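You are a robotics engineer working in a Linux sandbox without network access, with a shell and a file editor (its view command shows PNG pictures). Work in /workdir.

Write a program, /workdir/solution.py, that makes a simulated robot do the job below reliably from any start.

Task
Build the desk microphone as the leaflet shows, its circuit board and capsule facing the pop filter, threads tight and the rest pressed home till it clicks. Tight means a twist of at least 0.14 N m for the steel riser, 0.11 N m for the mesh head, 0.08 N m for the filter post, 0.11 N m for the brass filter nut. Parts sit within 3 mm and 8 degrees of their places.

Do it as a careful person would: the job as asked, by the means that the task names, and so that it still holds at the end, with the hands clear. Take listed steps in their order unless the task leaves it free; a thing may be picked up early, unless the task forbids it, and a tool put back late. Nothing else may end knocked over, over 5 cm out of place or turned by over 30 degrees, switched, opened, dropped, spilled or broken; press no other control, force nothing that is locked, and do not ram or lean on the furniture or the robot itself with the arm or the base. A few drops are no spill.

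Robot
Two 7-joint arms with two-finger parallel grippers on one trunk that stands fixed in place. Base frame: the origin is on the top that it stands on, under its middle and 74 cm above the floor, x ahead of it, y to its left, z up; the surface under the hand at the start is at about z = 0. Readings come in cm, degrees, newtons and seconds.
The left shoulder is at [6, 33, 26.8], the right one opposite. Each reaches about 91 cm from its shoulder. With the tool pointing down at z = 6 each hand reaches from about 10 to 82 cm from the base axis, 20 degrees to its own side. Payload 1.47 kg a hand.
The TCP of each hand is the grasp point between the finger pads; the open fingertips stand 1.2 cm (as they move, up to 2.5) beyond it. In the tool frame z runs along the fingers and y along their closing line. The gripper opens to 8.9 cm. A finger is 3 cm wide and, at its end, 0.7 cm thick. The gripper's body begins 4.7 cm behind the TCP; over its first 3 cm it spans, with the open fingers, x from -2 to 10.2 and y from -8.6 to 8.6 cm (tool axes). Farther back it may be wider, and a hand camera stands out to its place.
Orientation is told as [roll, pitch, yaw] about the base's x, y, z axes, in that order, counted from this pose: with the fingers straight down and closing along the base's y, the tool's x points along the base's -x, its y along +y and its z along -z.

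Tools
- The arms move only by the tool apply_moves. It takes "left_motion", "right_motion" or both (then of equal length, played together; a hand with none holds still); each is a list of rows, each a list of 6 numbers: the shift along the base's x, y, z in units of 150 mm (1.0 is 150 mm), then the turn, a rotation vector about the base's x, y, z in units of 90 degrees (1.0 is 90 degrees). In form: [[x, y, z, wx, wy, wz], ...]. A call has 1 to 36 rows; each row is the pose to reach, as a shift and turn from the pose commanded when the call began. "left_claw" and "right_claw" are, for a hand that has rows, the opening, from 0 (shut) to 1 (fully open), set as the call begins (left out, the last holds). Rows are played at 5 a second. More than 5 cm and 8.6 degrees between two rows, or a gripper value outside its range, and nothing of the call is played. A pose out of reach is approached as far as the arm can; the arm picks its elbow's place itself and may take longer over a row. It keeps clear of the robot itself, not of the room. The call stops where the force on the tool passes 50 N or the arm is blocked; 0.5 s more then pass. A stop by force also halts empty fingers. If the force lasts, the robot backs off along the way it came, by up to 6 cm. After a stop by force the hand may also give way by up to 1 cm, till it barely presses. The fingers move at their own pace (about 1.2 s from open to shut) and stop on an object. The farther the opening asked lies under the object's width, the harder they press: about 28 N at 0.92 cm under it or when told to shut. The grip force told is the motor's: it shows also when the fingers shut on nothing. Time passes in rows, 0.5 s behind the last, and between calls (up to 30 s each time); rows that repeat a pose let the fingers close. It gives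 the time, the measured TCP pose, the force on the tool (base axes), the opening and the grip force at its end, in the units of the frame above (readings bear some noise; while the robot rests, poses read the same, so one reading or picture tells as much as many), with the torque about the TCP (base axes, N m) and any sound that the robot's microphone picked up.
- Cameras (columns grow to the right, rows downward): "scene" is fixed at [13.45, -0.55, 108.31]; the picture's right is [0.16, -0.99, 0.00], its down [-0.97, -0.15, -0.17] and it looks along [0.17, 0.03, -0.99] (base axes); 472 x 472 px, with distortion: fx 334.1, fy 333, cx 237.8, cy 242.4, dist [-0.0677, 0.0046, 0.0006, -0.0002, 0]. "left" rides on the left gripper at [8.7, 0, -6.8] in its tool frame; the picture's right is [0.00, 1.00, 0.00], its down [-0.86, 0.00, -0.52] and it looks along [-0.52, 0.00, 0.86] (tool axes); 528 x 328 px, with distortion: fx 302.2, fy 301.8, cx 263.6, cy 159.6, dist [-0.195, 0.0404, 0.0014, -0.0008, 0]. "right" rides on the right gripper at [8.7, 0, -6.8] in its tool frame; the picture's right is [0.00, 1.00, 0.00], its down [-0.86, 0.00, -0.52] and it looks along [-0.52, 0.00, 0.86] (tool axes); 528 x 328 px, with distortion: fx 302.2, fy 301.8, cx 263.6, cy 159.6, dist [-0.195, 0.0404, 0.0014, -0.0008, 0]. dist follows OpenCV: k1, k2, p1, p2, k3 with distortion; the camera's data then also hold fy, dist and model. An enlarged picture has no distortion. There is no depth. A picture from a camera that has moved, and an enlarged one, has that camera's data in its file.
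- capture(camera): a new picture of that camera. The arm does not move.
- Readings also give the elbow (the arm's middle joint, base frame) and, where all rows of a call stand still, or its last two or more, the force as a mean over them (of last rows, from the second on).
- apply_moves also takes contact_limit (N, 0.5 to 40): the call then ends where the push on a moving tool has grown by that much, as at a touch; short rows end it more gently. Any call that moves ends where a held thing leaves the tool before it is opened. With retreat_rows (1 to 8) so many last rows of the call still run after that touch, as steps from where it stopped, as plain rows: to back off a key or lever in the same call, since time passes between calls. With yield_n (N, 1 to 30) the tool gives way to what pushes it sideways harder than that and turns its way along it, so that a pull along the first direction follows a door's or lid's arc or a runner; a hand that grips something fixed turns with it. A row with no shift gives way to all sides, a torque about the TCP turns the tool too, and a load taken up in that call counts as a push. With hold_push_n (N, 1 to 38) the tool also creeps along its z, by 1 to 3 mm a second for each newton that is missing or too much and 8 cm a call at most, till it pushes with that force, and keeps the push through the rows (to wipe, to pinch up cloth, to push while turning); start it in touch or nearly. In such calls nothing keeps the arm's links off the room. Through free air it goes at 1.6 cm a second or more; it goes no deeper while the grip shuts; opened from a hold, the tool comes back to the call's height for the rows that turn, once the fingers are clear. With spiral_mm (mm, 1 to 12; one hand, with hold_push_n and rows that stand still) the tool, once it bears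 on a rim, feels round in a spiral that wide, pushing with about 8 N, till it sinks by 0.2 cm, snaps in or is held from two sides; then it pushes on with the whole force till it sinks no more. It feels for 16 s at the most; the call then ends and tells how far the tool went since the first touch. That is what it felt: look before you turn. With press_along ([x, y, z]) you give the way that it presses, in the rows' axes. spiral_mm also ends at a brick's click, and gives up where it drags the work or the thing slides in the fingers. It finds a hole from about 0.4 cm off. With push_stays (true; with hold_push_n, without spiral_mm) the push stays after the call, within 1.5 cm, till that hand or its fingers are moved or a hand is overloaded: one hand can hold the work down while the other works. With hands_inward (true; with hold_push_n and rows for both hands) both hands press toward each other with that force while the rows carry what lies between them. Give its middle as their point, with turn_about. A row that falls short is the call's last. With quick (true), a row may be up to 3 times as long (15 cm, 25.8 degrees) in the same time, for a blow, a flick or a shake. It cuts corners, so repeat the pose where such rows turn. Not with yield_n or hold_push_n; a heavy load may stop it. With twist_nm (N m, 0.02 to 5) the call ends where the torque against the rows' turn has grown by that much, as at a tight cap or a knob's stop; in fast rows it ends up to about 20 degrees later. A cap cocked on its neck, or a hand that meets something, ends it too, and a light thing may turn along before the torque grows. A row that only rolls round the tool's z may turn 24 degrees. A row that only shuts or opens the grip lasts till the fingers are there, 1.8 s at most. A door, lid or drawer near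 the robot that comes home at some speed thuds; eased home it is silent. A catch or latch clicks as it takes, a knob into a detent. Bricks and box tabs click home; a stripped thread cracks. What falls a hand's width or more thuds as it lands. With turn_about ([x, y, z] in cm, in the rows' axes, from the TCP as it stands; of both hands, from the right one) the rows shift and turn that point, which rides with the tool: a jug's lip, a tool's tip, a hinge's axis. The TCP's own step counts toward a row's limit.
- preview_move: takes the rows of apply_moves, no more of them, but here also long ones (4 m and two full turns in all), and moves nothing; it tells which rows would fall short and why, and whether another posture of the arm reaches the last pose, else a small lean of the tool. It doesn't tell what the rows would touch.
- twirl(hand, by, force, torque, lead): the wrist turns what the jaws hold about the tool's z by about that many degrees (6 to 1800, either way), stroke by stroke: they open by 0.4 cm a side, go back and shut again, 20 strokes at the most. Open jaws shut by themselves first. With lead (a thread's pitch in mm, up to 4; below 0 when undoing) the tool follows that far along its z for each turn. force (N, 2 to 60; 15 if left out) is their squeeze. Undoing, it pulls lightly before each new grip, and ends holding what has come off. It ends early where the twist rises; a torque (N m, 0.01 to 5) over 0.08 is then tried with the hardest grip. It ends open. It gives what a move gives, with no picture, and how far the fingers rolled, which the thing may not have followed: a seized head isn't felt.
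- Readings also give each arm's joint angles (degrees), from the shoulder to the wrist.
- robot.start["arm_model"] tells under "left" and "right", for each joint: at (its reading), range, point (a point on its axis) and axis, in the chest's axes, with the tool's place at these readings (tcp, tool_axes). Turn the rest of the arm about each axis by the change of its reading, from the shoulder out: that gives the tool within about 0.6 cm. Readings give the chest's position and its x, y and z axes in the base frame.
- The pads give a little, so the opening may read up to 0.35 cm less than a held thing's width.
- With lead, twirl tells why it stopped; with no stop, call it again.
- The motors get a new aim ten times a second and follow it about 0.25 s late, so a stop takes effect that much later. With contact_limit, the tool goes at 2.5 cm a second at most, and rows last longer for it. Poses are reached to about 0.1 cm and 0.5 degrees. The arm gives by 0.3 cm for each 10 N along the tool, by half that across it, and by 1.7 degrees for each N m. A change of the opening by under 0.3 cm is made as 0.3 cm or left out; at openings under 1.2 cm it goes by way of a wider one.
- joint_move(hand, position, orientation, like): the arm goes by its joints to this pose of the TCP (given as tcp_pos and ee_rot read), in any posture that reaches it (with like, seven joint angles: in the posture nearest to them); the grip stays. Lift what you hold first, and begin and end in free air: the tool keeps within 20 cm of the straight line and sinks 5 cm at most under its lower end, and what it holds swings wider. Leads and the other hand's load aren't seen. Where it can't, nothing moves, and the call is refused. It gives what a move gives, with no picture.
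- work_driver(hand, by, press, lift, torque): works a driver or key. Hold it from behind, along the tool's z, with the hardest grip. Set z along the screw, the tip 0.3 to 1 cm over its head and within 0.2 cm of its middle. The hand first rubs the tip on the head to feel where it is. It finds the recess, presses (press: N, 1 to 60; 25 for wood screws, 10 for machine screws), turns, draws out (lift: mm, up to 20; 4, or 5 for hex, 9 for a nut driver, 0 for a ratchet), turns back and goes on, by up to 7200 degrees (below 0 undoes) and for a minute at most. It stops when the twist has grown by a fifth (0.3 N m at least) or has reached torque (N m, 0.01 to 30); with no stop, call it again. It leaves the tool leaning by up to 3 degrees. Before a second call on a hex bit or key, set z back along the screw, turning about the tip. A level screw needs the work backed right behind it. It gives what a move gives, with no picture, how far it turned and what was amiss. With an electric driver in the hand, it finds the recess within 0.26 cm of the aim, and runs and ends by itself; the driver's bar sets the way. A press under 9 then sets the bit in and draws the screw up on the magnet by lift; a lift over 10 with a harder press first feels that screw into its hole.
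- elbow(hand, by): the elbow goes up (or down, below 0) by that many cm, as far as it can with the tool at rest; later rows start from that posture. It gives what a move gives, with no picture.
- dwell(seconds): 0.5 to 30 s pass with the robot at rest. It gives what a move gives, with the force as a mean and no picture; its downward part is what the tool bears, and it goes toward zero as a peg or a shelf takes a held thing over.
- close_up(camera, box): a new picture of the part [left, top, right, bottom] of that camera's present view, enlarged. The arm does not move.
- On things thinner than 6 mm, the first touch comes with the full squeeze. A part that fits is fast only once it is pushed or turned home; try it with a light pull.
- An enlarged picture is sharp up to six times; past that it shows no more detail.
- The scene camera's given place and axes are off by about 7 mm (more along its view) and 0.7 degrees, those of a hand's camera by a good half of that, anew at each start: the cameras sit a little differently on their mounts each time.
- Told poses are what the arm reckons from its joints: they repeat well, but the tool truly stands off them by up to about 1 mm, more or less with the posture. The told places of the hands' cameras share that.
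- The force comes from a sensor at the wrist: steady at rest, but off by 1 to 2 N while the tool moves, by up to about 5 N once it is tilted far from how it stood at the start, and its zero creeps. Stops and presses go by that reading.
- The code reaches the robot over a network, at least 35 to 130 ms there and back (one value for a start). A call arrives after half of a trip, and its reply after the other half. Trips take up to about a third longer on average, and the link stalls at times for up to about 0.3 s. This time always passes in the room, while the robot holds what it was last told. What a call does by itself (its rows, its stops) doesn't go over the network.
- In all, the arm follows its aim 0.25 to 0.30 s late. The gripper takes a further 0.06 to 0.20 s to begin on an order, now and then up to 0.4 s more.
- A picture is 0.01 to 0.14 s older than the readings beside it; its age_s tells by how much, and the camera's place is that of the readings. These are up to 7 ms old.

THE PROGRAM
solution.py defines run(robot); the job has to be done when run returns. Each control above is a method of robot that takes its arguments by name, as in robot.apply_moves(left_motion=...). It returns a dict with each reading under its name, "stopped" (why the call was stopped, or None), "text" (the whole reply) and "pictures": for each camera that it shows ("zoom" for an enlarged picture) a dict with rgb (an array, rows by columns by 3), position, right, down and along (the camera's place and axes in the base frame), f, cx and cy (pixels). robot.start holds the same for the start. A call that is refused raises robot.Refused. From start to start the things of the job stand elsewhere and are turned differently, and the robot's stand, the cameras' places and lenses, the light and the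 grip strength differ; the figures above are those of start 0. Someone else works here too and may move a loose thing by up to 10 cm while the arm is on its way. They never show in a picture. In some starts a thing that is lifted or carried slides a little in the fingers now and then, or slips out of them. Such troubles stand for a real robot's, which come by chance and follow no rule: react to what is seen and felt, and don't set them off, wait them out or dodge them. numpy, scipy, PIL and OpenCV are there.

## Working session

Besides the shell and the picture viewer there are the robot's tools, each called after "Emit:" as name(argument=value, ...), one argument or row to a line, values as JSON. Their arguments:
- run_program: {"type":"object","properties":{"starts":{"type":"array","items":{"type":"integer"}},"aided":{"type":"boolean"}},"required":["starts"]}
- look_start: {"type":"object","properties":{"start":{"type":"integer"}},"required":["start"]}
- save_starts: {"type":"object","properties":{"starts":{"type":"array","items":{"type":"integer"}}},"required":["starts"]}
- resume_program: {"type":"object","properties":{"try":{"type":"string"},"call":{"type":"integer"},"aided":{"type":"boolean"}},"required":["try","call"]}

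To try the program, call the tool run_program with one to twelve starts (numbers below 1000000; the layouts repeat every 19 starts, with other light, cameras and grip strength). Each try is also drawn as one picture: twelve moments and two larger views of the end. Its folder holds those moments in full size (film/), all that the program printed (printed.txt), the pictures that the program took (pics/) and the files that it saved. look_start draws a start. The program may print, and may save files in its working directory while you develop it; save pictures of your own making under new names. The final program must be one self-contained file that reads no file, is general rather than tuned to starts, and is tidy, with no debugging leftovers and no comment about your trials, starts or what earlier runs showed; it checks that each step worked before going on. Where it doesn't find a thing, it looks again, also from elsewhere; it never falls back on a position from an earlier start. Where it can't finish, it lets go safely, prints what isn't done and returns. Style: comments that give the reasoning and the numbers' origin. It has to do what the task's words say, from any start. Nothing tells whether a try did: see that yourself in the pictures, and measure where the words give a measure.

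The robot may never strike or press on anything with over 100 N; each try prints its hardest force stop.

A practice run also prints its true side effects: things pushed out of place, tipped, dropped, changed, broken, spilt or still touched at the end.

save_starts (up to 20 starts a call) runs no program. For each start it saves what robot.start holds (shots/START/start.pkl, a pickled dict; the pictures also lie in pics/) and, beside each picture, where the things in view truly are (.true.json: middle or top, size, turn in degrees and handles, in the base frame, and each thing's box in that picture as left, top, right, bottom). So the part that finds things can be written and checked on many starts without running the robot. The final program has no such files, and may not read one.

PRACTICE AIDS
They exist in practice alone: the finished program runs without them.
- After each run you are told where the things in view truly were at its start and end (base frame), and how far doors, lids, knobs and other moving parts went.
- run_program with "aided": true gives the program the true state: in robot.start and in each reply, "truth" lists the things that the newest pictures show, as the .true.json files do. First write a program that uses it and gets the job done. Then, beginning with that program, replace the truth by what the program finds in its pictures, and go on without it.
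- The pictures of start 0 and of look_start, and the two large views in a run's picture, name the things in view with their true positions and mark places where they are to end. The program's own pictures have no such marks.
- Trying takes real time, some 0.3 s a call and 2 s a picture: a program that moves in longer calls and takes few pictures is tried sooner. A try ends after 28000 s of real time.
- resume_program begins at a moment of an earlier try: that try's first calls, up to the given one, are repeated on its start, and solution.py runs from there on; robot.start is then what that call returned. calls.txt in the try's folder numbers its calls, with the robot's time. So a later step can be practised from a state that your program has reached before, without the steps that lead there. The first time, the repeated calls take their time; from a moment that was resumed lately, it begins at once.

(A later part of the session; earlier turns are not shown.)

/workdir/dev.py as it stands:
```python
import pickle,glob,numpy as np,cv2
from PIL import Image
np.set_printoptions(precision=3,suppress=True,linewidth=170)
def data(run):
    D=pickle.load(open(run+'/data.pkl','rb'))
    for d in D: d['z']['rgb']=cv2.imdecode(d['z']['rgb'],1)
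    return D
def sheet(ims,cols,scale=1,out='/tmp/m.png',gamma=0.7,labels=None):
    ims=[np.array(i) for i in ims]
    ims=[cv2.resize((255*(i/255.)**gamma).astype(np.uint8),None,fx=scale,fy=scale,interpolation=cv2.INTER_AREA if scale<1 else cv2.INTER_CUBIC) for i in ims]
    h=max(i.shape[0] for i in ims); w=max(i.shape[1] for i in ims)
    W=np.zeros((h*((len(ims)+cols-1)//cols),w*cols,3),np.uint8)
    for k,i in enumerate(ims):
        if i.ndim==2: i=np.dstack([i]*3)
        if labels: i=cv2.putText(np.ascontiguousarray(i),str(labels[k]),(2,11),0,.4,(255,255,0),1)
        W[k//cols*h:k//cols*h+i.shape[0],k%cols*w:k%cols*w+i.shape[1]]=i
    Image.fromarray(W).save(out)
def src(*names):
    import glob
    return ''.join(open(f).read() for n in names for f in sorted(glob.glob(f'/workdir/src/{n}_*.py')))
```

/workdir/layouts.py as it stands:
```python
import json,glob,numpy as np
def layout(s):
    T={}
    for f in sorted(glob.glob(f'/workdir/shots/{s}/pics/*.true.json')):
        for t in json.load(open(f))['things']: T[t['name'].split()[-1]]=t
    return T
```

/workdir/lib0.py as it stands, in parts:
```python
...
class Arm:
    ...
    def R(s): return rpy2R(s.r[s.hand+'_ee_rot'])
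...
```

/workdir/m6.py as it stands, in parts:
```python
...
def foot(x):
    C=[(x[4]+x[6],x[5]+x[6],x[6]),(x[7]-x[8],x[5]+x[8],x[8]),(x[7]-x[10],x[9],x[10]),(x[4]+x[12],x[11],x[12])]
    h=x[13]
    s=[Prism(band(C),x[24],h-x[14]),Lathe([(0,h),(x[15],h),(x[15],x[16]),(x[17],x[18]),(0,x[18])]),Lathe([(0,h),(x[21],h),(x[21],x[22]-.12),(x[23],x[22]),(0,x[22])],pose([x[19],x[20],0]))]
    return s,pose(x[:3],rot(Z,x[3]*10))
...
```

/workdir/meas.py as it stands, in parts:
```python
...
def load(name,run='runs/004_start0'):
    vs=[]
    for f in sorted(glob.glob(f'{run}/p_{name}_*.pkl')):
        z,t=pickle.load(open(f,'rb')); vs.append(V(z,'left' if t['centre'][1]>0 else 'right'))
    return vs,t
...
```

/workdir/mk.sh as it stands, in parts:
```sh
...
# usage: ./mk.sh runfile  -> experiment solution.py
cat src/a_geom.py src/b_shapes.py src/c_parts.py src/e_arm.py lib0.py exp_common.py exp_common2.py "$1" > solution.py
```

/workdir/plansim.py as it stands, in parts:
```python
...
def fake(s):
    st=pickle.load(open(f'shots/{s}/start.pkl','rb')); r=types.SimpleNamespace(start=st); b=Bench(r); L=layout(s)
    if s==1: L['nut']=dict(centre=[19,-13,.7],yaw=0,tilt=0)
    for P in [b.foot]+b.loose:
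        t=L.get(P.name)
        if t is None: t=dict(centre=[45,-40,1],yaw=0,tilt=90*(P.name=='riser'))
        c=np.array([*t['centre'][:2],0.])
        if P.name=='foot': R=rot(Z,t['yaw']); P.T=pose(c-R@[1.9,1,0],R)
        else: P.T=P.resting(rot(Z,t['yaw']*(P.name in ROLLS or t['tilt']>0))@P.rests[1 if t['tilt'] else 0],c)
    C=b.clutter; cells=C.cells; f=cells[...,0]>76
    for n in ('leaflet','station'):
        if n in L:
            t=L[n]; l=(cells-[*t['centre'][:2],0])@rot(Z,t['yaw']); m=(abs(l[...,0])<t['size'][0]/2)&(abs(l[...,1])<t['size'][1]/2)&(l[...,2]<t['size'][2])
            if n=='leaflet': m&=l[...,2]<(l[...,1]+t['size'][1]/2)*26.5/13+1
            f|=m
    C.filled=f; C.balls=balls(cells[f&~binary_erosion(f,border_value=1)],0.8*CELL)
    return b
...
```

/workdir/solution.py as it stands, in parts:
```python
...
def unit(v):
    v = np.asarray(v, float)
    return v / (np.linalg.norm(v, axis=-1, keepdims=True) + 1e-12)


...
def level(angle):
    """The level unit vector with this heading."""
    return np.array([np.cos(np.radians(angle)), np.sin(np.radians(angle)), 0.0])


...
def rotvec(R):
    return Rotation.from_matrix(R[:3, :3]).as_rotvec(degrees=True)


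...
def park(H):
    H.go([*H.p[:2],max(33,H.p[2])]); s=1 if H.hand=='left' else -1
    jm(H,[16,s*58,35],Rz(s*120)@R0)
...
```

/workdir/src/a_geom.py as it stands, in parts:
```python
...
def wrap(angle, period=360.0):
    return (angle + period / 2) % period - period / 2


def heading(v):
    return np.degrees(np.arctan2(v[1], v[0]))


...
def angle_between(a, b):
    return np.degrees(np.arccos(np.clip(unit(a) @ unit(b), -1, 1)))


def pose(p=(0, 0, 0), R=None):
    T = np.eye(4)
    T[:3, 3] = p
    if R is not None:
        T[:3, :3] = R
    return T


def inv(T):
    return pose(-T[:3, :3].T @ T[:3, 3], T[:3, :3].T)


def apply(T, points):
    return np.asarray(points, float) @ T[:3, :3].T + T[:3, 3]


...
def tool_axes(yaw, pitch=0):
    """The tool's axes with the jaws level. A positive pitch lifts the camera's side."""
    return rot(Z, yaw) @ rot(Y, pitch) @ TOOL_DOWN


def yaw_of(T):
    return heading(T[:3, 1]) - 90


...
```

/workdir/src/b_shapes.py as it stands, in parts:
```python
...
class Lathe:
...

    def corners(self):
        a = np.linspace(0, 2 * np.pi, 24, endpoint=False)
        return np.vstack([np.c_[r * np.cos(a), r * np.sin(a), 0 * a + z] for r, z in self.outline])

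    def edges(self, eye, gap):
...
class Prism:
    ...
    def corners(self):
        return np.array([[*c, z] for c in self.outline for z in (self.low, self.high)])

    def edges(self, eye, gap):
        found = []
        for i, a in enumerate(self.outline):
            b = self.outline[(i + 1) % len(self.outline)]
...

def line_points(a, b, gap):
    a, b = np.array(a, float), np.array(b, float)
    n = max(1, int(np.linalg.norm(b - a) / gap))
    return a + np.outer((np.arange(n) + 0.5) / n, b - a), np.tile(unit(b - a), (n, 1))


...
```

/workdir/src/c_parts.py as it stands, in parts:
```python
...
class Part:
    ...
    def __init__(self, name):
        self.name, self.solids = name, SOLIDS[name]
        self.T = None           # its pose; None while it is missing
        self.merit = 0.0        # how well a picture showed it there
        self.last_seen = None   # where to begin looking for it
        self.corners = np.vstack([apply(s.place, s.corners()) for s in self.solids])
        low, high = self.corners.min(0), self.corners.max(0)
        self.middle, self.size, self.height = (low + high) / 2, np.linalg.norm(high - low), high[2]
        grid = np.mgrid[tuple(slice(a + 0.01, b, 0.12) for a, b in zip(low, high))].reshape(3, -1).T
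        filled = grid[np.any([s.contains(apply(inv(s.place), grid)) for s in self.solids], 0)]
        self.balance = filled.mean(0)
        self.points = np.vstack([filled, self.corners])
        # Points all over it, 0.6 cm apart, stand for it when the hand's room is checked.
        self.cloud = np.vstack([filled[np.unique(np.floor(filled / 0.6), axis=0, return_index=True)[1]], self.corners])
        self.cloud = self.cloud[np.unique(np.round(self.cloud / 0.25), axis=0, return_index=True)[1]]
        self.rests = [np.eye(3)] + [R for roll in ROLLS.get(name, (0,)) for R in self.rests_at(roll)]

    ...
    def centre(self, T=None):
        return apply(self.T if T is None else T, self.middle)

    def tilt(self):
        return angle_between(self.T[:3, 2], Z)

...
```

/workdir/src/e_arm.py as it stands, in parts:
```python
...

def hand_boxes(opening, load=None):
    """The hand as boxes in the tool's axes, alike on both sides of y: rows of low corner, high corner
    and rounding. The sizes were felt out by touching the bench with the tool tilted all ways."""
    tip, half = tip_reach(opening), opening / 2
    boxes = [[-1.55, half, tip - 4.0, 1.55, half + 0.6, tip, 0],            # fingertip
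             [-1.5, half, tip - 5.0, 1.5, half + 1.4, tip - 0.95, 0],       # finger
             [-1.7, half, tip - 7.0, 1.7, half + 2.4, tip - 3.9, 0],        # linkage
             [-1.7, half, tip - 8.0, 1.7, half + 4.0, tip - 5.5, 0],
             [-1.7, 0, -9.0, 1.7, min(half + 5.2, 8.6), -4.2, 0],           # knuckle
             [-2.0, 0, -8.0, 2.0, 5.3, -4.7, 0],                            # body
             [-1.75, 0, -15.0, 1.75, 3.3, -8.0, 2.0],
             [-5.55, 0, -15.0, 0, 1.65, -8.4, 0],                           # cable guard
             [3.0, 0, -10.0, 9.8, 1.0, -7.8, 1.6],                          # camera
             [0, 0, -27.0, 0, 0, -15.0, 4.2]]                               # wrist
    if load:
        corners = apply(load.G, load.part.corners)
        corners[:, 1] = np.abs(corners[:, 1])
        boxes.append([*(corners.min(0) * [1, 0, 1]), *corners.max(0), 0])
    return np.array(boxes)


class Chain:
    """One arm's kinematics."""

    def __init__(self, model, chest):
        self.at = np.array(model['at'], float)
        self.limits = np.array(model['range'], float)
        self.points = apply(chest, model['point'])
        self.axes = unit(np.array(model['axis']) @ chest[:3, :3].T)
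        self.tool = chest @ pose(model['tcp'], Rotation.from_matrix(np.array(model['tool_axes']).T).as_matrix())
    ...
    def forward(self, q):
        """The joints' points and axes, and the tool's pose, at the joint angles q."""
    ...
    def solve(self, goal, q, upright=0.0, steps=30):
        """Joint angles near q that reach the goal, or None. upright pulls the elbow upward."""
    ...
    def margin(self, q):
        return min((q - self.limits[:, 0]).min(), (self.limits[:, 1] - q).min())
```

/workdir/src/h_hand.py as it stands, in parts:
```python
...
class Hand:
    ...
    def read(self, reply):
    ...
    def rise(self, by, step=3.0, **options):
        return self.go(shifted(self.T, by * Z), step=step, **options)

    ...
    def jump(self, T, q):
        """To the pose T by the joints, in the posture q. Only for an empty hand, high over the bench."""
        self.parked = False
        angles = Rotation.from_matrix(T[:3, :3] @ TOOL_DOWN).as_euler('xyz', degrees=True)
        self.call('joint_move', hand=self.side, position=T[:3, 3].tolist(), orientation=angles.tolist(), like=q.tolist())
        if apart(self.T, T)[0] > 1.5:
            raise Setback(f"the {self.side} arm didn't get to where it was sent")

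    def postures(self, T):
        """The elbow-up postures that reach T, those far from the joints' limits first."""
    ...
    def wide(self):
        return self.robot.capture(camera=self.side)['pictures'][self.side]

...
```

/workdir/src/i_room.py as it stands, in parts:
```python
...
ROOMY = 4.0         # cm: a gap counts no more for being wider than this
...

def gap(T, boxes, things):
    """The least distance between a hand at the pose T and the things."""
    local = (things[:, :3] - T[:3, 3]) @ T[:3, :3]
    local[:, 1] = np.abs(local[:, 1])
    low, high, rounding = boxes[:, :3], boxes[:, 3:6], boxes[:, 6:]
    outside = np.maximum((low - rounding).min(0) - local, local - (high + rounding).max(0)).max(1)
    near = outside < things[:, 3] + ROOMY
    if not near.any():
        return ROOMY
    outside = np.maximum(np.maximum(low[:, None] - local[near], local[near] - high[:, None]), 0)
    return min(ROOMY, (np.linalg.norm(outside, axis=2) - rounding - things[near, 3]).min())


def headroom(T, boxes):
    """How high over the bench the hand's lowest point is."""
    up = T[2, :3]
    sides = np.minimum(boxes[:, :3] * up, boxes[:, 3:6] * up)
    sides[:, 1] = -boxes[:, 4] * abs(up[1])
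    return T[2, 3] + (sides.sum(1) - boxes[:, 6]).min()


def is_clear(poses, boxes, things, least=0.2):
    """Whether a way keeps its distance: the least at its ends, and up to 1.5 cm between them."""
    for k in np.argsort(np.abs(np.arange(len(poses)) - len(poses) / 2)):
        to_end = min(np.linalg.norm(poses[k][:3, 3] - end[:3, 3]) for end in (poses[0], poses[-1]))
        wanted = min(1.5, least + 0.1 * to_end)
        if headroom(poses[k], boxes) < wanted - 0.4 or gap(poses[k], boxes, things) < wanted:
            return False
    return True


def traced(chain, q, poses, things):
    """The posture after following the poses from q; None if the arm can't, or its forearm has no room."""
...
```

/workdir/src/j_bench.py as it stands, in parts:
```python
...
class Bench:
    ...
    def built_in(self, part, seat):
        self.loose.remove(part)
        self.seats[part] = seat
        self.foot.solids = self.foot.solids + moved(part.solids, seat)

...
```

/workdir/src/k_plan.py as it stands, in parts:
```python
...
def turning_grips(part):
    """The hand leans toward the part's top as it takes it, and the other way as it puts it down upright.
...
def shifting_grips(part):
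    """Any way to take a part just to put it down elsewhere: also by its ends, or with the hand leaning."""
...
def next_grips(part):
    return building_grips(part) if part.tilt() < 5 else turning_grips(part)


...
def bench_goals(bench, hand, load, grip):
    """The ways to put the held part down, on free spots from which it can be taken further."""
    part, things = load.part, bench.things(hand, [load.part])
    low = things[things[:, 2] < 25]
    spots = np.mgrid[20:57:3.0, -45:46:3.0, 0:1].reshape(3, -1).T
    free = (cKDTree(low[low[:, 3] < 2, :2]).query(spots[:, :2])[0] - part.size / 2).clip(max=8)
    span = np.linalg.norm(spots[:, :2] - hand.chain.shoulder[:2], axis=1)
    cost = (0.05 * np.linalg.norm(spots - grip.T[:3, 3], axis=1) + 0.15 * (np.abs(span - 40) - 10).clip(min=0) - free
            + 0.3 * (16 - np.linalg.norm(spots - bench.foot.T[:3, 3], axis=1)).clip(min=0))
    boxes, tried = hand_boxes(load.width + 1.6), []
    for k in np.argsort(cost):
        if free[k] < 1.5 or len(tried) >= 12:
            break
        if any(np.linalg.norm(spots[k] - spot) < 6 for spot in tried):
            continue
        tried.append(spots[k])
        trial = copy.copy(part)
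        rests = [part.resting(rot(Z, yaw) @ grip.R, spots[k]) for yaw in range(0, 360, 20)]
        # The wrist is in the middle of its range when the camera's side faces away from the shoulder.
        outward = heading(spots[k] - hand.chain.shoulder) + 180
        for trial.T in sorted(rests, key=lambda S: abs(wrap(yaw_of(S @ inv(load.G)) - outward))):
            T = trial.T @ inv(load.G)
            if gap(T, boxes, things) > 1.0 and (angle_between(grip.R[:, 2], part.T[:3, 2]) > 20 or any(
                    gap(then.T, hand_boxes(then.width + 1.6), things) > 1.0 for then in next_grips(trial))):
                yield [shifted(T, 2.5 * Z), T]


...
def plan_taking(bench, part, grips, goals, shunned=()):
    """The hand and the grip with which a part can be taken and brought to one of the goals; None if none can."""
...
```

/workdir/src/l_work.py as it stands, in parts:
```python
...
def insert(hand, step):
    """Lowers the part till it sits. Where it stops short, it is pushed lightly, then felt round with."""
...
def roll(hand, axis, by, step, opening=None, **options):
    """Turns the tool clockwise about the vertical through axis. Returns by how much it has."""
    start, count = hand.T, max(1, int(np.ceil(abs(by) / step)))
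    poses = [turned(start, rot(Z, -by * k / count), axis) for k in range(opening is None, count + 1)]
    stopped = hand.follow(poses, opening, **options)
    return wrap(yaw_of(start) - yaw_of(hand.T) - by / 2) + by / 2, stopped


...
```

```bash
cd /workdir && pkill -f plansim; sleep 1; cat /tmp/bash_jobs.1000/8d618e9ee714/stdout
```

```text
0 ris:Sl(17s) ris:Sr(15s) ris:Sr ris:Sr mou:Bl(2s) fra:Sl(16s) fra:Sl(16s) fra:Sl(16s) fra:Sl(17s) boa:Bl sle:Bl dec:Bl cap:Sr(5s) cap:Sr(5s) cap:Sr(5s) cap:Sr(6s) rin:Bl hea:Sr(11s) hea:Sr(11s) hea:Sr(11s) hea:Sr(11s) pos:Br[100] fil:Br nut:Br[40] 170s
9 ris:Sr(17s) ris:Sr(16s) ris:Sr(16s) ris:Sr(14s) mou:Sr(16s) mou:Sr(17s) mou:Sr(16s) mou:Sr(19s) frame:FAIL(3s) boa:Bl sle:Bl deck:FAIL(1s) cap:Sr(8s) cap:Sr cap:Sr cap:Sr rin:Bl hea:Sr(15s) hea:Sr(12s) hea:Sr(12s) hea:Sr(12s) pos:Br[100] fil:Bl nut:Br[40] 200s
10 riser:FAIL(0s) mou:Bl fra:Sr(3s) fra:Sr(2s) fra:Sr(2s) fra:Sr boa:Bl sle:Bl dec:Bl cap:Sr cap:Sr cap:Sr cap:Sr ring:FAIL(1s) hea:Sl(22s) hea:Sl(21s) hea:Sl(18s) hea:Sl(20s) pos:Br[100] fil:Bl nut:Bl[40] 98s
1 ris:Sl(8s) ris:Sl(7s) ris:Sl(9s) ris:Sl(6s) mou:Bl fra:Sl(17s) fra:Sl(10s) fra:Sr(8s) fra:Sl(16s) boa:Bl sle:Bl dec:Br cap:Sl(7s) cap:Sl(3s) cap:Sl(3s) cap:Sl(3s) rin:Bl hea:Sl(16s) hea:Sl(17s) hea:Sl(20s) hea:Sl(17s) pos:Bl[150] fil:Sl fil:Sl fil:Sl fil:Sl nut:Bl[40] 174s
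11 ris:Sl ris:Sl ris:Sl ris:Sl mou:Br fra:Sl(15s) fra:Sr(6s) fra:Sr fra:Sr boa:Bl sle:Bl dec:Br cap:Sr cap:Sr cap:Sr cap:Sr rin:Br hea:Sr(11s) hea:Sr(11s) hea:Sr(10s) hea:Sr(8s) pos:Br[100] filter:FAIL(0s) nut:Br[40] 71s
12 ris:Sl(13s) ris:Sl ris:Sl ris:Sl mou:Br fra:Sl(11s) fra:Sl fra:Sl fra:Sl boa:Br sle:Bl dec:Bl cap:Sr cap:Sr(5s) cap:Sr(6s) cap:Sr(5s) rin:Br hea:Sr(19s) hea:Sr(11s) hea:Sr(11s) hea:Sr(10s) pos:Br[100] fil:Br nut:Br[40] 96s
2 ris:Sr(8s) ris:Sr(8s) ris:Sr(7s) ris:Sr(8s) mou:Bl fra:Sr fra:Sr fra:Sr fra:Sr boa:Bl sle:Bl dec:Br cap:Sl(7s) cap:Sl(10s) cap:Sl(13s) cap:Sl(12s) rin:Br hea:Sr(31s) hea:Sr(15s) hea:Sr(11s) hea:Sr(11s) pos:Br[100] fil:Br nut:Br[40] 149s
13 ris:Sl ris:Sl ris:Sl ris:Sl mou:Bl fra:Sl(10s) fra:Sl(6s) fra:Sl(7s) fra:Sl(6s) boa:Bl sleeve:FAIL(10s) dec:Br cap:Sl(5s) cap:Sl(7s) cap:Sl(4s) cap:Sl(6s) rin:Bl hea:Sr(11s) hea:Sr(9s) hea:Sr(9s) hea:Sr(10s) pos:Br[100] fil:Br nut:Bl[40] 106s
Terminated                 python3 plansim.py 9 10 11 12 13 14 15 16 17 18
```

```bash
cd /workdir && cat > /tmp/a.py <<'E'
import os; os.chdir('/workdir'); import sys; sys.path.insert(0,'.')
exec(open('plansim.py').read().split("if __name__")[0])
b=fake(0)
for P in b.loose:
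    if P.tilt()>5:
        for g in turning_grips(P):
            G=inv(g.T)@P.T; print(P.name,round(g.width,2),round(g.merit,2),'lean',round(angle_between(g.T[:3,2],-Z)),'contact',apply(G,WAISTS[P.name]),'head',round(headroom(g.T,hand_boxes(g.width)),2),'gap',round(gap(g.T,hand_boxes(g.width+.8),b.things(b.hands[1],[P])),2))
P=b.loose[8]; g=turning_grips(P)[0]; h=b.hands[1]; load=Load(P,inv(g.T)@P.T,g.width)
t=time.time(); goals=list(bench_goals(b,h,load,g)); print(len(goals),time.time()-t)
things=b.things(h,[P]); print(len(things))
for goal in goals[:18]:
    T=goal[1]; qs=h.postures(T); print(T[:3,3],round(yaw_of(T)),round(heading(T[:3,3]-h.chain.shoulder)),round(headroom(T,hand_boxes(g.width,load)),2),round(headroom(T,hand_boxes(g.width)),2),[q.round() for q in qs],[traced(h.chain,q,[T],things) is not None for q in qs])
E
python3 /tmp/a.py; grep -h "^set" runs/0{13,19,20,21,22}_start0/log.txt | cut -c1-120
```

```text
riser 2.04 1.59 lean 24 contact [0.8   0.05  1.739] head 0.11 gap 0.58
riser 2.04 1.39 lean 35 contact [0.8   0.05  1.839] head 0.14 gap 0.28
riser 2.04 1.49 lean 30 contact [0.8   0.05  1.789] head 0.12 gap 0.37
frame 3.9 1.9 lean 24 contact [-0.7   -0.     1.489] head 0.21 gap 1.97
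frame 3.9 1.4 lean 35 contact [-0.7   -0.     1.739] head 0.13 gap 0.27
frame 3.9 1.81 lean 30 contact [-0.7   -0.     1.589] head 0.13 gap 1.0
capsule 2.74 0.52 lean 33 contact [ 0.836 -0.     2.285] head 0.1 gap 4.0
capsule 2.74 0.69 lean 35 contact [ 0.943 -0.     2.23 ] head 0.1 gap 3.81
head 4.05 -1.52 lean 35 contact [-0.    -0.     0.874] head 0.38 gap -2.15
head 4.05 -1.52 lean 35 contact [-0.    -0.     0.874] head 0.38 gap -2.51
head 4.05 -1.52 lean 35 contact [-0.    -0.     0.874] head 0.38 gap -0.62
head 4.05 -1.52 lean 35 contact [ 0.    -0.     0.874] head 0.38 gap -0.15
head 4.05 -1.52 lean 35 contact [-0.    -0.     0.874] head 0.38 gap 1.03
head 4.05 -1.52 lean 35 contact [ 0.    -0.     0.874] head 0.38 gap 1.56
head 4.05 -1.52 lean 35 contact [-0.     0.     0.874] head 0.38 gap 1.49
head 4.05 -1.52 lean 35 contact [-0.     0.     0.874] head 0.38 gap 4.0
head 4.05 -1.52 lean 35 contact [-0.     0.     0.874] head 0.38 gap -1.11
head 4.05 -1.52 lean 35 contact [0.    0.    0.874] head 0.38 gap 1.11
head 4.05 -1.52 lean 35 contact [-0.     0.     0.874] head 0.38 gap 0.05
head 4.05 -1.52 lean 35 contact [ 0.    -0.     0.874] head 0.38 gap -0.15
133 0.13883066177368164
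7011
[ 49.447 -36.      2.916] -180 -4 -1.71 0.53 [] []
[ 49.48  -36.189   2.916] -160 -4 -1.71 0.53 [] []
[ 49.576 -36.355   2.916] -140 -4 -1.71 0.53 [array([ -24.,   23.,   -3.,  145.,  107.,   63., -167.])] [True]
[ 49.723 -36.479   2.916] -120 -5 -1.71 0.53 [array([ -28.,   30.,   -4.,  132.,   82.,   69., -161.])] [True]
[ 49.904 -36.545   2.916] -100 -5 -1.71 0.53 [array([ -27.,   37.,   -4.,  117.,   63.,   79., -157.])] [True]
[ 50.096 -35.455   2.916] 80 -3 -1.71 0.53 [array([ 18.,  43.,   4., 107., -54.,  86., 156.])] [True]
[ 50.096 -36.545   2.916] -80 -5 -1.71 0.53 [array([ -25.,   46.,   -4.,  100.,   48.,   90., -155.])] [True]
[ 50.277 -35.521   2.916] 60 -3 -1.71 0.53 [array([ 15.,  52.,   4.,  89., -41.,  98., 156.])] [True]
[ 50.277 -36.479   2.916] -60 -5 -1.71 0.53 [array([ -21.,   55.,   -3.,   82.,   36.,  102., -157.])] [True]
[ 50.424 -35.645   2.916] 40 -3 -1.71 0.53 [array([ 11.,  61.,   2.,  70., -28., 110., 159.])] [True]
[ 50.424 -36.355   2.916] -40 -4 -1.71 0.53 [array([ -17.,   65.,   -1.,   63.,   23.,  115., -161.])] [True]
[ 55.447 -36.      2.916] -180 -3 -1.71 0.53 [array([ -2.,  51.,  -5., 145.,  -6., -83.,   2.])] [False]
[ 55.48  -36.189   2.916] -160 -4 -1.71 0.53 [] []
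[ 55.576 -36.355   2.916] -140 -4 -1.71 0.53 [array([ -19.,   29.,   -4.,  135.,  109.,   61., -162.])] [True]
[ 55.723 -35.521   2.916] -240 -3 -1.71 0.53 [array([ 15.,  33.,   4., 127., -92.,  66., 157.])] [True]
[ 55.723 -36.479   2.916] -120 -4 -1.71 0.53 [array([ -24.,   35.,   -4.,  122.,   84.,   69., -155.])] [True]
[ 55.904 -35.455   2.916] -260 -3 -1.71 0.53 [array([ 17.,  41.,   4., 111., -71.,  76., 152.])] [True]
[ 55.904 -36.545   2.916] -100 -4 -1.71 0.53 [array([ -24.,   44.,   -4.,  105.,   65.,   80., -151.])] [True]
set t=581.0 p=[28.29, -35.56, 2.94] r=[0.2, 66.0, -15.0] F=[-0.7, -0.6, 1.0] T=[0.03, -0.11, -0.07] w=2.72 g=27.8 stoppe
set t=712.0 p=[27.17, -35.31, 3.79] r=[0.0, 60.3, -15.1] F=[-1.2, -0.4, 0.9] T=[0.01, -0.13, -0.03] w=4.08 g=26.2 stoppe
```

```bash
cd /workdir && python3 - <<'E'
p='src/b_shapes.py'; s=open(p).read()
s=s.replace('''    def corners(self):
        a = np.linspace(0, 2 * np.pi, 24, endpoint=False)
        return np.vstack([np.c_[r * np.cos(a), r * np.sin(a), 0 * a + z] for r, z in self.outline])
''','''    def corners(self, outline=None):
        a = np.linspace(0, 2 * np.pi, 24, endpoint=False)
        return np.vstack([np.c_[r * np.cos(a), r * np.sin(a), 0 * a + z]
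                          for r, z in (self.outline if outline is None else outline)])

    def surface(self):
        return self.corners(subdivided(self.outline))
''')
s=s.replace('''        return np.array([[*c, z] for c in self.outline for z in (self.low, self.high)])
''','''        return np.array([[*c, z] for c in self.outline for z in (self.low, self.high)])

    def surface(self):
        return np.array([[*c, z] for c in subdivided(self.outline) for z in subdivided([self.low, self.high])])
''')
s=s.replace('''def line_points(''','''def subdivided(outline):
    """A closed outline with a point at least every 0.3 cm."""
    return np.concatenate([np.linspace(a, b, int(np.linalg.norm(b - a) / 0.3) + 1, endpoint=False)
                           for a, b in zip(np.array(outline), np.roll(outline, -1, 0))])


def line_points(''')
open(p,'w').write(s)
p='src/c_parts.py'; s=open(p).read()
a=s.index("        self.points = np.vstack([filled"); b=s.index("        self.rests = ")
s=s[:a]+'''        self.points = np.vstack([apply(s.place, s.surface()) for s in self.solids] + [filled])
        # One of them in each 0.5 cm cube stands for it when the hand's room is checked.
        self.cloud = self.points[np.unique(np.floor(self.points / 0.5), axis=0, return_index=True)[1]]
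'''+s[b:]
open(p,'w').write(s)
p='src/e_arm.py'; s=open(p).read()
a=s.index("    if load:\n"); b=s.index("class Chain")
s=s[:a]+'''    shape = [(pose(), np.array(boxes))]
    if load:
        half = load.part.corners.max(0) - load.part.middle
        shape.append((load.G @ pose(load.part.middle), np.array([[*(-half * [1, 0, 1]), *half, 0]])))
    return shape


'''+s[b:]
s=s.replace('''def hand_boxes(opening, load=None):
    """The hand as boxes in the tool's axes, alike on both sides of y: rows of low corner, high corner
    and rounding. The sizes were felt out by touching the bench with the tool tilted all ways."""''','''def hand_shape(opening, load=None):
    """The hand and what it holds, as (pose, boxes) pairs. Boxes are alike on both sides of y, and are rows of
    low corner, high corner and rounding. The sizes were felt out by touching the bench with the hand."""''')
open(p,'w').write(s)
p='src/i_room.py'; s=open(p).read()
a=s.index("def gap("); b=s.index("def is_clear")
s=s[:a]+'''def gap(T, shape, things):
    """The least distance between the things and a hand at the pose T."""
    least = ROOMY
    for place, boxes in shape:
        local = apply(inv(T @ place), things[:, :3])
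        local[:, 1] = np.abs(local[:, 1])
        low, high, rounding = boxes[:, :3], boxes[:, 3:6], boxes[:, 6:]
        near = np.ones(len(things), bool)
        for k, (a, b) in enumerate(zip((low - rounding).min(0), (high + rounding).max(0))):
            near &= np.abs(local[:, k] - (a + b) / 2) < things[:, 3] + ROOMY + (b - a) / 2
        outside = np.maximum(np.maximum(low[:, None] - local[near], local[near] - high[:, None]), 0)
        least = (np.linalg.norm(outside, axis=2) - rounding - things[near, 3]).min(initial=least)
    return least


def headroom(T, shape):
    """How high over the bench the lowest point of a hand at the pose T is."""
    heights = []
    for place, boxes in shape:
        up = (T @ place)[2]
        sides = np.minimum(boxes[:, :3] * up[:3], boxes[:, 3:6] * up[:3])
        sides[:, 1] = -boxes[:, 4] * abs(up[1])
        heights.append(up[3] + (sides.sum(1) - boxes[:, 6]).min())
    return min(heights)


'''+s[b:]
s=s.replace("is_clear(poses, boxes,","is_clear(poses, shape,").replace("headroom(poses[k], boxes)","headroom(poses[k], shape)").replace("gap(poses[k], boxes,","gap(poses[k], shape,")
open(p,'w').write(s)
import re
for p in ('src/j_bench.py','src/k_plan.py','src/l_work.py'):
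    s=open(p).read(); s=s.replace('hand_boxes','hand_shape'); s=re.sub(r'\bboxes\b','shape',s)
    s=s.replace('''        # The wrist is in the middle of its range when the camera's side faces away from the shoulder.
        outward = heading(spots[k] - hand.chain.shoulder) + 180
        for trial.T in sorted(rests, key=lambda S: abs(wrap(yaw_of(S @ inv(load.G)) - outward))):''','''        # A hand that leans far keeps clear of its joints' limits when it points across the arm.
        outward = heading(spots[k] - hand.chain.shoulder)
        for trial.T in sorted(rests, key=lambda S: abs(abs(wrap(yaw_of(S @ inv(load.G)) - outward)) - 80)):''')
    open(p,'w').write(s)
p='plansim.py'; s=open(p).read()
s=s.replace("P.rests[1 if t['tilt'] else 0]","min(P.rests,key=lambda R:abs(angle_between(R[:,2],Z)-t['tilt']))")
open(p,'w').write(s)
E
export OMP_NUM_THREADS=1; (timeout 250 python3 plansim.py 0 1 2 3 4 5 6 7 8 & timeout 250 python3 plansim.py 9 10 11 12 13 14 15 16 17 18; wait) 2>&1 | sort -n
```

```text
    w=carry_way(b,h,q,plan.grip.T,load,(seat_goals if kind=='B' else bench_goals)(b,h,load,plan.grip))
    w=carry_way(b,h,q,plan.grip.T,load,(seat_goals if kind=='B' else bench_goals)(b,h,load,plan.grip))
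  File "/workdir/plansim.py", line 34, in <module>
  File "/workdir/plansim.py", line 34, in <module>
  File "<string>", line 1395, in carry_way
  File "<string>", line 1395, in carry_way
0 ris:Tl ris:Bl[150] mou:Bl fra:Tl(2s) fra:Bl boa:Bl sle:Bl dec:Bl capsule:FAIL(12s) rin:Bl hea:Tr hea:Br[150] pos:Br[100] fil:Br nut:Br[40] 22s
Traceback (most recent call last):
Traceback (most recent call last):
TypeError: 'NoneType' object is not subscriptable
TypeError: 'NoneType' object is not subscriptable
9 ris:Tr ris:Bl[150](14s) mou:Sr(13s) mou:Sr(14s) mou:Sr(14s) mou:Sr(16s) frame:FAIL(3s) boa:Bl sle:Bl deck:FAIL(0s) capsule:FAIL(14s) rin:Bl hea:Tr hea:Br[150] pos:Br[100] fil:Bl nut:Br[40] 91s
```

```bash
cd /workdir && sed -i "s/^            w=carry_way/            if q is None: out.append('NOTRACE'); q=h.postures(plan.grip.T)[0]\n            w=carry_way/" plansim.py && cat > /tmp/a.py <<'E'
import os; os.chdir('/workdir'); import sys; sys.path.insert(0,'.')
exec(open('plansim.py').read().split("if __name__")[0])
import collections
C=collections.Counter()
def traced(chain, q, poses, things):
    things = things[things[:, 2] + things[:, 3] > 4]
    for T in poses[::2] + poses[-1:]:
        before, q = q, chain.solve(T, q)
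        if q is None: C['noik',sys._getframe(1).f_code.co_name]+=1; return None
        if chain.margin(q) < JOINT_MARGIN: C['margin',int(np.argmin(np.minimum(q-chain.limits[:,0],chain.limits[:,1]-q)))+1,sys._getframe(1).f_code.co_name]+=1; return None
        if np.abs(q - before).max() > 45: C['jump']+=1; return None
        joints = chain.forward(q)[0]
        forearm = np.vstack([np.linspace(joints[3], joints[4], 6)[2:], joints[6] - 9 * T[:3, 2]])
        if forearm[:, 2].min() < 8: C['low']+=1; return None
        d=(np.linalg.norm(things[:, None, :3] - forearm, axis=2).min(1) - things[:, 3])
        if d.min() < 6: C['forearm',tuple(things[d.argmin()].round().tolist()),sys._getframe(1).f_code.co_name]+=1; return None
    C['ok']+=1
    return q
_ic=is_clear
def is_clear(*a):
    r=_ic(*a); C['clear',r,sys._getframe(1).f_code.co_name]+=1; return r
for s,n in [a.split(':') for a in sys.argv[1:]]:
    b=fake(int(s))
    for P in list(b.loose):
        if P.name==n: break
        st=STEPS[P.name]; b.built_in(P,pose([*st.xy,st.home]))
    print('==',s,n,P.centre(),'foot',b.foot.T[:3,3])
    for gs,goals in ((next_grips(P),seat_goals if P.tilt()<5 else bench_goals),(shifting_grips(P),bench_goals)):
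        C.clear()
        for h in b.hands:
            th=b.things(h,[P]); print(h.side,[(round(gap(g.T,hand_shape(g.width+.8),th),1),len(h.postures(g.T))) for g in gs][::max(1,len(gs)//16)])
        p=plan_taking(b,P,gs,goals); print(p is not None,dict(C))
E
python3 /tmp/a.py 0:capsule 9:mount 9:frame 9:deck 10:riser 10:ring 11:filter 13:sleeve 1:filter | sed 's/np.float64//g'
```

```text
== 0 capsule [ 52.7   -20.6     0.735] foot [38.358  5.445  0.   ]
left [((4.0), 0), ((3.8), 0)]
right [((4.0), 1), ((3.8), 1)]
False {('clear', True, 'way_up'): 2, ('clear', True, 'plan_taking'): 2, 'ok': 2, ('clear', False, 'carry_way'): 168}
left [((4.0), 1), ((3.2), 1), ((4.0), 0), ((2.2), 0), ((4.0), 1), ((4.0), 0), ((4.0), 1), ((1.9), 1), ((4.0), 1), ((3.0), 0), ((4.0), 1), ((-0.2), 1), ((2.9), 1), ((0.4), 1), ((3.0), 0), ((1.2), 0)]
right [((4.0), 1), ((3.2), 1), ((4.0), 1), ((2.2), 1), ((4.0), 1), ((4.0), 1), ((4.0), 1), ((1.9), 1), ((4.0), 1), ((3.0), 1), ((4.0), 1), ((-0.2), 1), ((2.9), 1), ((0.4), 1), ((3.0), 1), ((1.2), 1)]
False {('clear', True, 'way_up'): 24, ('clear', True, 'plan_taking'): 13, 'ok': 4, ('clear', False, 'carry_way'): 372, ('noik', 'plan_taking'): 9}
== 9 mount [18.6   14.7    1.245] foot [ 15.234 -13.683   0.   ]
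left [((4.0), 0), ((4.0), 0), ((4.0), 0), ((4.0), 0), ((4.0), 0), ((4.0), 0), ((4.0), 0), ((4.0), 0), ((4.0), 0), ((4.0), 0), ((4.0), 0), ((4.0), 0), ((4.0), 0), ((4.0), 0), ((4.0), 0), ((4.0), 0), ((4.0), 0), ((4.0), 0)]
right [((4.0), 1), ((4.0), 1), ((4.0), 1), ((4.0), 1), ((4.0), 0), ((4.0), 1), ((4.0), 1), ((4.0), 1), ((4.0), 1), ((4.0), 1), ((4.0), 1), ((4.0), 1), ((4.0), 1), ((4.0), 1), ((4.0), 1), ((4.0), 1), ((4.0), 1), ((4.0), 1)]
False {('clear', True, 'way_up'): 34, ('clear', True, 'plan_taking'): 4, 'ok': 4, ('clear', True, 'seat_goals'): 144, ('clear', True, 'carry_way'): 336, ('margin', 4, 'carry_way'): 336}
left [((4.0), 0), ((4.0), 1), ((4.0), 1), ((1.4), 1), ((4.0), 0), ((1.9), 0), ((2.6), 0), ((2.6), 1), ((4.0), 0), ((3.2), 0), ((4.0), 1), ((4.0), 0), ((4.0), 0), ((4.0), 0), ((4.0), 0), ((3.4), 0)]
right [((4.0), 1), ((4.0), 1), ((4.0), 1), ((1.4), 1), ((4.0), 1), ((0.9), 0), ((0.4), 1), ((2.6), 1), ((4.0), 1), ((3.2), 1), ((4.0), 1), ((4.0), 1), ((4.0), 1), ((4.0), 1), ((4.0), 1), ((1.2), 1)]
True {('clear', True, 'way_up'): 1, ('clear', True, 'plan_taking'): 1, 'ok': 2, ('clear', True, 'carry_way'): 1}
== 9 frame [11.5   0.6   1.95] foot [ 15.234 -13.683   0.   ]
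left [((-4.0), 1), ((-3.3), 1), ((-3.9), 1)]
right [((-4.0), 1), ((-3.3), 0), ((-3.9), 0)]
False {}
left [((-3.5), 0), ((-1.6), 0), ((-4.0), 0), ((-3.5), 0), ((-3.5), 1), ((-4.0), 1), ((-1.6), 0), ((0.1), 0), ((-3.4), 1), ((-5.6), 1), ((-0.7), 1), ((2.6), 1), ((-1.1), 1), ((2.1), 1), ((-3.6), 1), ((-6.8), 1)]
right [((-3.5), 1), ((-1.6), 1), ((-4.0), 1), ((-3.5), 1), ((-3.5), 1), ((-4.0), 1), ((-1.6), 0), ((0.1), 0), ((-3.4), 1), ((-5.6), 1), ((-0.7), 1), ((2.6), 1), ((-1.1), 1), ((2.1), 1), ((-3.6), 1), ((-6.8), 1)]
False {('clear', True, 'way_up'): 2, ('clear', True, 'plan_taking'): 2, 'ok': 2, ('clear', False, 'carry_way'): 168, ('clear', False, 'way_up'): 6}
== 9 deck [ 11.4 -25.3   1.4] foot [ 15.234 -13.683   0.   ]
left [((-3.7), 1), ((-3.7), 1), ((-6.7), 1), ((-8.1), 1), ((-5.1), 1), ((-3.7), 1), ((-3.9), 1), ((-4.4), 1), ((-4.5), 1), ((-3.7), 1), ((-3.7), 1), ((-3.7), 1), ((-3.7), 1), ((-3.7), 1), ((-3.7), 0), ((-3.9), 1), ((-4.4), 1), ((-4.5), 1)]
right [((-2.8), 0), ((-3.7), 0), ((-6.7), 0), ((-8.1), 0), ((-5.1), 0), ((-2.6), 0), ((-3.9), 0), ((-4.4), 0), ((-4.5), 0), ((-2.8), 0), ((-2.2), 0), ((-2.9), 0), ((-2.7), 0), ((-2.7), 0), ((-2.6), 0), ((-3.9), 0), ((-4.4), 0), ((-4.5), 0)]
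False {}
left [((-3.7), 1), ((-0.8), 1), ((-4.0), 1), ((-11.3), 1), ((-3.7), 1), ((-2.3), 1), ((-2.2), 1), ((-4.4), 1), ((-3.7), 1), ((-6.4), 1), ((-8.9), 1), ((-1.8), 1), ((-3.7), 0), ((-6.4), 0), ((-5.6), 1), ((-4.7), 1)]
right [((-2.8), 0), ((-0.8), 0), ((-4.0), 0), ((-9.8), 0), ((-3.7), 0), ((-2.3), 0), ((-2.2), 0), ((-4.4), 0), ((-2.8), 0), ((-6.4), 0), ((-6.7), 0), ((-1.8), 0), ((-2.2), 0), ((-6.4), 0), ((-5.6), 0), ((-4.7), 0)]
False {('clear', False, 'way_up'): 3}
== 10 riser [15.7 25.8  1.1] foot [27.762  4.302  0.   ]
left [((-2.7), 0), ((-2.9), 0), ((-2.7), 0)]
right [((-2.7), 1), ((-2.9), 1), ((-2.7), 1)]
False {}
left [((-0.7), 0), ((0.6), 0), ((-2.5), 0), ((-3.0), 0), ((-0.7), 0), ((-2.5), 0), ((0.6), 0), ((0.7), 0), ((-2.6), 0), ((-4.1), 0), ((-1.3), 0), ((1.5), 0), ((0.2), 0), ((2.0), 0), ((-4.1), 0), ((-5.3), 0)]
right [((-0.7), 1), ((0.6), 1), ((-3.1), 1), ((-3.0), 1), ((-0.7), 1), ((-3.1), 1), ((0.6), 1), ((0.7), 1), ((-2.6), 1), ((-5.6), 1), ((-1.3), 1), ((1.5), 1), ((-0.4), 1), ((2.0), 1), ((-5.6), 1), ((-5.3), 0)]
False {('clear', False, 'way_up'): 15}
== 10 ring [ 17.5 -43.    0.3] foot [27.762  4.302  0.   ]
left [((1.1), 0), ((1.5), 0), ((0.9), 0), ((0.9), 0), ((1.7), 0), ((3.1), 0), ((3.0), 0), ((3.1), 0), ((3.0), 0), ((3.1), 0), ((1.5), 0), ((0.9), 0), ((0.9), 0), ((1.7), 0), ((0.7), 0), ((-2.0), 0), ((-2.6), 0), ((-1.8), 0)]
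right [((1.1), 0), ((1.5), 0), ((0.9), 0), ((0.9), 0), ((1.7), 0), ((3.4), 0), ((3.0), 0), ((3.2), 0), ((3.0), 0), ((3.3), 0), ((1.5), 0), ((0.9), 0), ((0.9), 0), ((1.7), 0), ((0.7), 0), ((-2.0), 0), ((-2.6), 0), ((-1.8), 0)]
False {}
left [((1.1), 0), ((4.0), 0), ((1.5), 0), ((1.1), 0), ((2.6), 0), ((-1.8), 1), ((-4.5), 1), ((4.0), 0), ((3.1), 0), ((-1.8), 0), ((0.3), 0), ((0.8), 1), ((2.4), 0), ((4.0), 0), ((0.5), 0), ((-5.2), 1)]
right [((1.1), 0), ((4.0), 0), ((1.5), 0), ((1.1), 0), ((2.6), 0), ((-1.8), 0), ((-3.0), 0), ((4.0), 0), ((3.3), 0), ((-1.8), 0), ((0.3), 0), ((0.8), 0), ((2.4), 0), ((4.0), 0), ((0.5), 0), ((-4.5), 0)]
False {('clear', False, 'way_up'): 18}
== 11 filter [ 10.4   -20.5     3.855] foot [19.227  9.49   0.   ]
left [((-1.2), 1)]
right [((-0.6), 0)]
False {}
left [((-1.0), 1), ((-3.7), 1), ((0.9), 1), ((-1.0), 1), ((-1.0), 1), ((2.5), 1), ((-3.7), 1), ((-3.4), 1)]
right [((-0.6), 0), ((-2.0), 0), ((0.9), 0), ((-1.0), 0), ((2.2), 0), ((2.5), 0), ((-2.0), 0), ((-3.4), 0)]
False {('clear', False, 'way_up'): 6}
== 13 sleeve [23.6 43.   2.5] foot [38.991  6.299  0.   ]
left [((3.8), 0), ((2.3), 0), ((2.3), 0), ((3.9), 0), ((4.0), 0), ((4.0), 0), ((4.0), 0), ((4.0), 0), ((4.0), 0), ((4.0), 0), ((4.0), 0), ((4.0), 0), ((4.0), 0), ((4.0), 0), ((4.0), 0), ((4.0), 0), ((4.0), 0), ((4.0), 0)]
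right [((3.8), 0), ((2.3), 0), ((2.3), 0), ((3.9), 0), ((4.0), 0), ((4.0), 0), ((4.0), 0), ((4.0), 0), ((4.0), 0), ((4.0), 0), ((4.0), 0), ((4.0), 0), ((4.0), 0), ((4.0), 0), ((4.0), 0), ((4.0), 0), ((4.0), 0), ((4.0), 0)]
False {}
left [((3.8), 0), ((4.0), 0), ((4.0), 0), ((2.3), 0), ((4.0), 0), ((4.0), 1), ((4.0), 0), ((4.0), 1), ((4.0), 0), ((-0.7), 0), ((0.4), 0), ((4.0), 1), ((4.0), 0), ((3.8), 0), ((4.0), 0), ((4.0), 0)]
right [((3.8), 0), ((4.0), 0), ((4.0), 0), ((1.0), 1), ((4.0), 0), ((4.0), 0), ((4.0), 0), ((4.0), 0), ((4.0), 0), ((-2.0), 0), ((-1.1), 1), ((4.0), 0), ((4.0), 0), ((3.8), 1), ((4.0), 1), ((4.0), 0)]
True {('clear', True, 'way_up'): 1, ('clear', True, 'plan_taking'): 1, 'ok': 2, ('clear', True, 'carry_way'): 2, ('margin', 4, 'carry_way'): 1}
== 1 filter [43.4    9.1    3.855] foot [43.255 21.355  0.   ]
left [((3.9), 1)]
right [((3.9), 1)]
False {('clear', True, 'way_up'): 2, ('clear', True, 'plan_taking'): 2, 'ok': 2, ('clear', True, 'seat_goals'): 2, ('clear', False, 'carry_way'): 8, ('clear', True, 'carry_way'): 6, ('margin', 7, 'carry_way'): 3, ('noik', 'carry_way'): 3}
left [((3.9), 1), ((4.0), 1), ((3.9), 1), ((3.3), 1), ((3.9), 1), ((3.8), 1), ((4.0), 1), ((4.0), 1)]
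right [((3.9), 1), ((4.0), 1), ((3.9), 1), ((3.3), 1), ((3.9), 1), ((3.8), 1), ((4.0), 1), ((4.0), 1)]
True {('clear', True, 'way_up'): 1, ('clear', True, 'plan_taking'): 1, 'ok': 2, ('clear', True, 'carry_way'): 1}
```

```bash
cd /workdir && cat > mk2.sh <<'E'
#!/bin/sh
# ./mk2.sh [extra files] -> solution.py = src pieces + extras
cd /workdir; cat src/[a-z]_*.py "$@" > solution.py
E
chmod +x mk2.sh; cat > x1.py <<'E'


import pickle
from PIL import Image
def log(*a):
    with open('log.txt','a') as f: print(*a,file=f)
def preview(h,goal,n=36):
    rows=[np.r_[(T[:3,3]-h.T[:3,3])/15,rotvec(T[:3,:3]@h.T[:3,:3].T)/90].tolist() for T in goal]
    r=h.robot.preview_move(**{h.side+'_motion':rows}); return r['text'].replace('\n',' | ')[:330]
def run(robot):
    b=Bench(robot); L,R=b.hands
    for h in b.hands: h.rise(max(0,40-h.height))
    b.park(R)
    log('rest q',R.q)
    pics=[]
    for k,(cam,tgt) in enumerate([((45,-10,40),(6,-33,22)),((22,10,40),(6,-33,22)),((45,5,40),(0,0,15))]):
        d=unit(np.subtract(tgt,cam)); pitch=31.2-angle_between(d,-Z); Rr=tool_axes(heading(d),pitch); T=pose(np.array(cam)-Rr@TOLD_MOUNT[:3,3],Rr)
        qs=L.postures(T)
        if not qs: log('no posture',k); continue
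        L.jump(T,qs[0]); pics.append((L.wide(),R.q))
    pickle.dump(pics,open('pics.pkl','wb'))
    for name,c,angs in (('column',np.array([6,-33,0.]),(20,55,90)),('mast',np.zeros(3),(0,60))):
        for a in angs:
            T=pose(c+level(a)*24+Z*38,tool_axes(a+180)); L.jump(T,L.postures(T)[0])
            for z in (3,10,20,32):
                goal=[pose(c+level(a)*(22-0.5*k)+Z*z,T[:3,:3]) for k in range(36)]
                log(name,a,z,preview(L,goal))
    b.park(L)
    c=np.array([6,-33,0.])
    for a in (-41,0,55):
      for yaw in (180,90):
        T=pose(c+level(a)*32+Z*38,tool_axes(a+yaw)); R.jump(T,R.postures(T)[0])
        for z in (3,12,36):
            goal=[pose(c+level(a)*(28-0.5*k)+Z*z,T[:3,:3]) for k in range(36)]
            log('own',a,yaw,z,preview(R,goal))
E
./mk2.sh x1.py
```

```text
(no output)
```

Emit:
run_program(
  starts=[9],
)

```text
start 9: the program crashed; ended at 24 s after 19 calls; force stops 0; side effects: none; picture: runs/028_start9/film.png
truly, at the start (base frame, cm): cast microphone foot middle [17.3, -13.1, 1.4], turned -12.0 degrees; circuit board middle [32.5, 8.3, 2.0], turned -14.0 degrees; blue body sleeve middle [44.7, 40.3, 2.5], turned 61.0 degrees; red trim ring middle [21.7, -26.6, 0.3], turned -137.0 degrees; pop filter middle [24.4, -34.9, 3.9], turned -74.0 degrees; steel riser middle [45.6, -14.3, 1.1], turned 86.0 degrees; shock mount middle [18.6, 14.7, 1.3], turned 78.0 degrees; microphone frame middle [11.5, 0.6, 2.0], turned -86.0 degrees; copper capsule deck middle [11.4, -25.3, 1.4], turned 85.0 degrees; gold capsule middle [44.5, -32.2, 0.7], turned -129.0 degrees; mesh head middle [27.5, -46.9, 2.1], turned -44.0 degrees; filter post middle [41.9, -24.8, 7.2], turned -74.0 degrees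; brass filter nut middle [30.5, -18.2, 0.7], turned -62.0 degrees; leaflet middle [63.2, 10.6, 13.3], turned -90.0 degrees; solder station heat knob middle [58.0, -54.1, 2.8], turned to 0.0 degrees (shut 0.0, open 270.0); solder station middle [65.2, -60.2, 6.8], turned -100.0 degrees
truly, at the end (base frame, cm): cast microphone foot middle [17.3, -13.1, 1.4], turned -12.0 degrees; circuit board middle [32.5, 8.3, 2.0], turned -14.0 degrees; blue body sleeve middle [44.7, 40.3, 2.5], turned 61.0 degrees; red trim ring middle [21.7, -26.6, 0.3], turned -137.0 degrees; pop filter middle [24.4, -34.9, 3.9], turned -74.0 degrees; steel riser middle [45.6, -14.3, 1.1], turned 86.0 degrees; shock mount middle [18.6, 14.7, 1.3], turned 78.0 degrees; microphone frame middle [11.5, 0.6, 2.0], turned -86.0 degrees; copper capsule deck middle [11.4, -25.3, 1.4], turned 85.0 degrees; gold capsule middle [44.5, -32.2, 0.7], turned -129.0 degrees; filter post middle [41.9, -24.8, 7.2], turned -74.0 degrees
truly, parts that move: solder station heat knob turns from 0 (shut) to 270 (open) degrees: 0 at the start, 0 to 0 on the way, 0 at the end
Traceback (most recent call last):
  File "solution.py", line 1725, in run
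    T=pose(c+level(a)*24+Z*38,tool_axes(a+180)); L.jump(T,L.postures(T)[0])
                                                          ~~~~~~~~~~~~~^^^
IndexError: list index out of range
```

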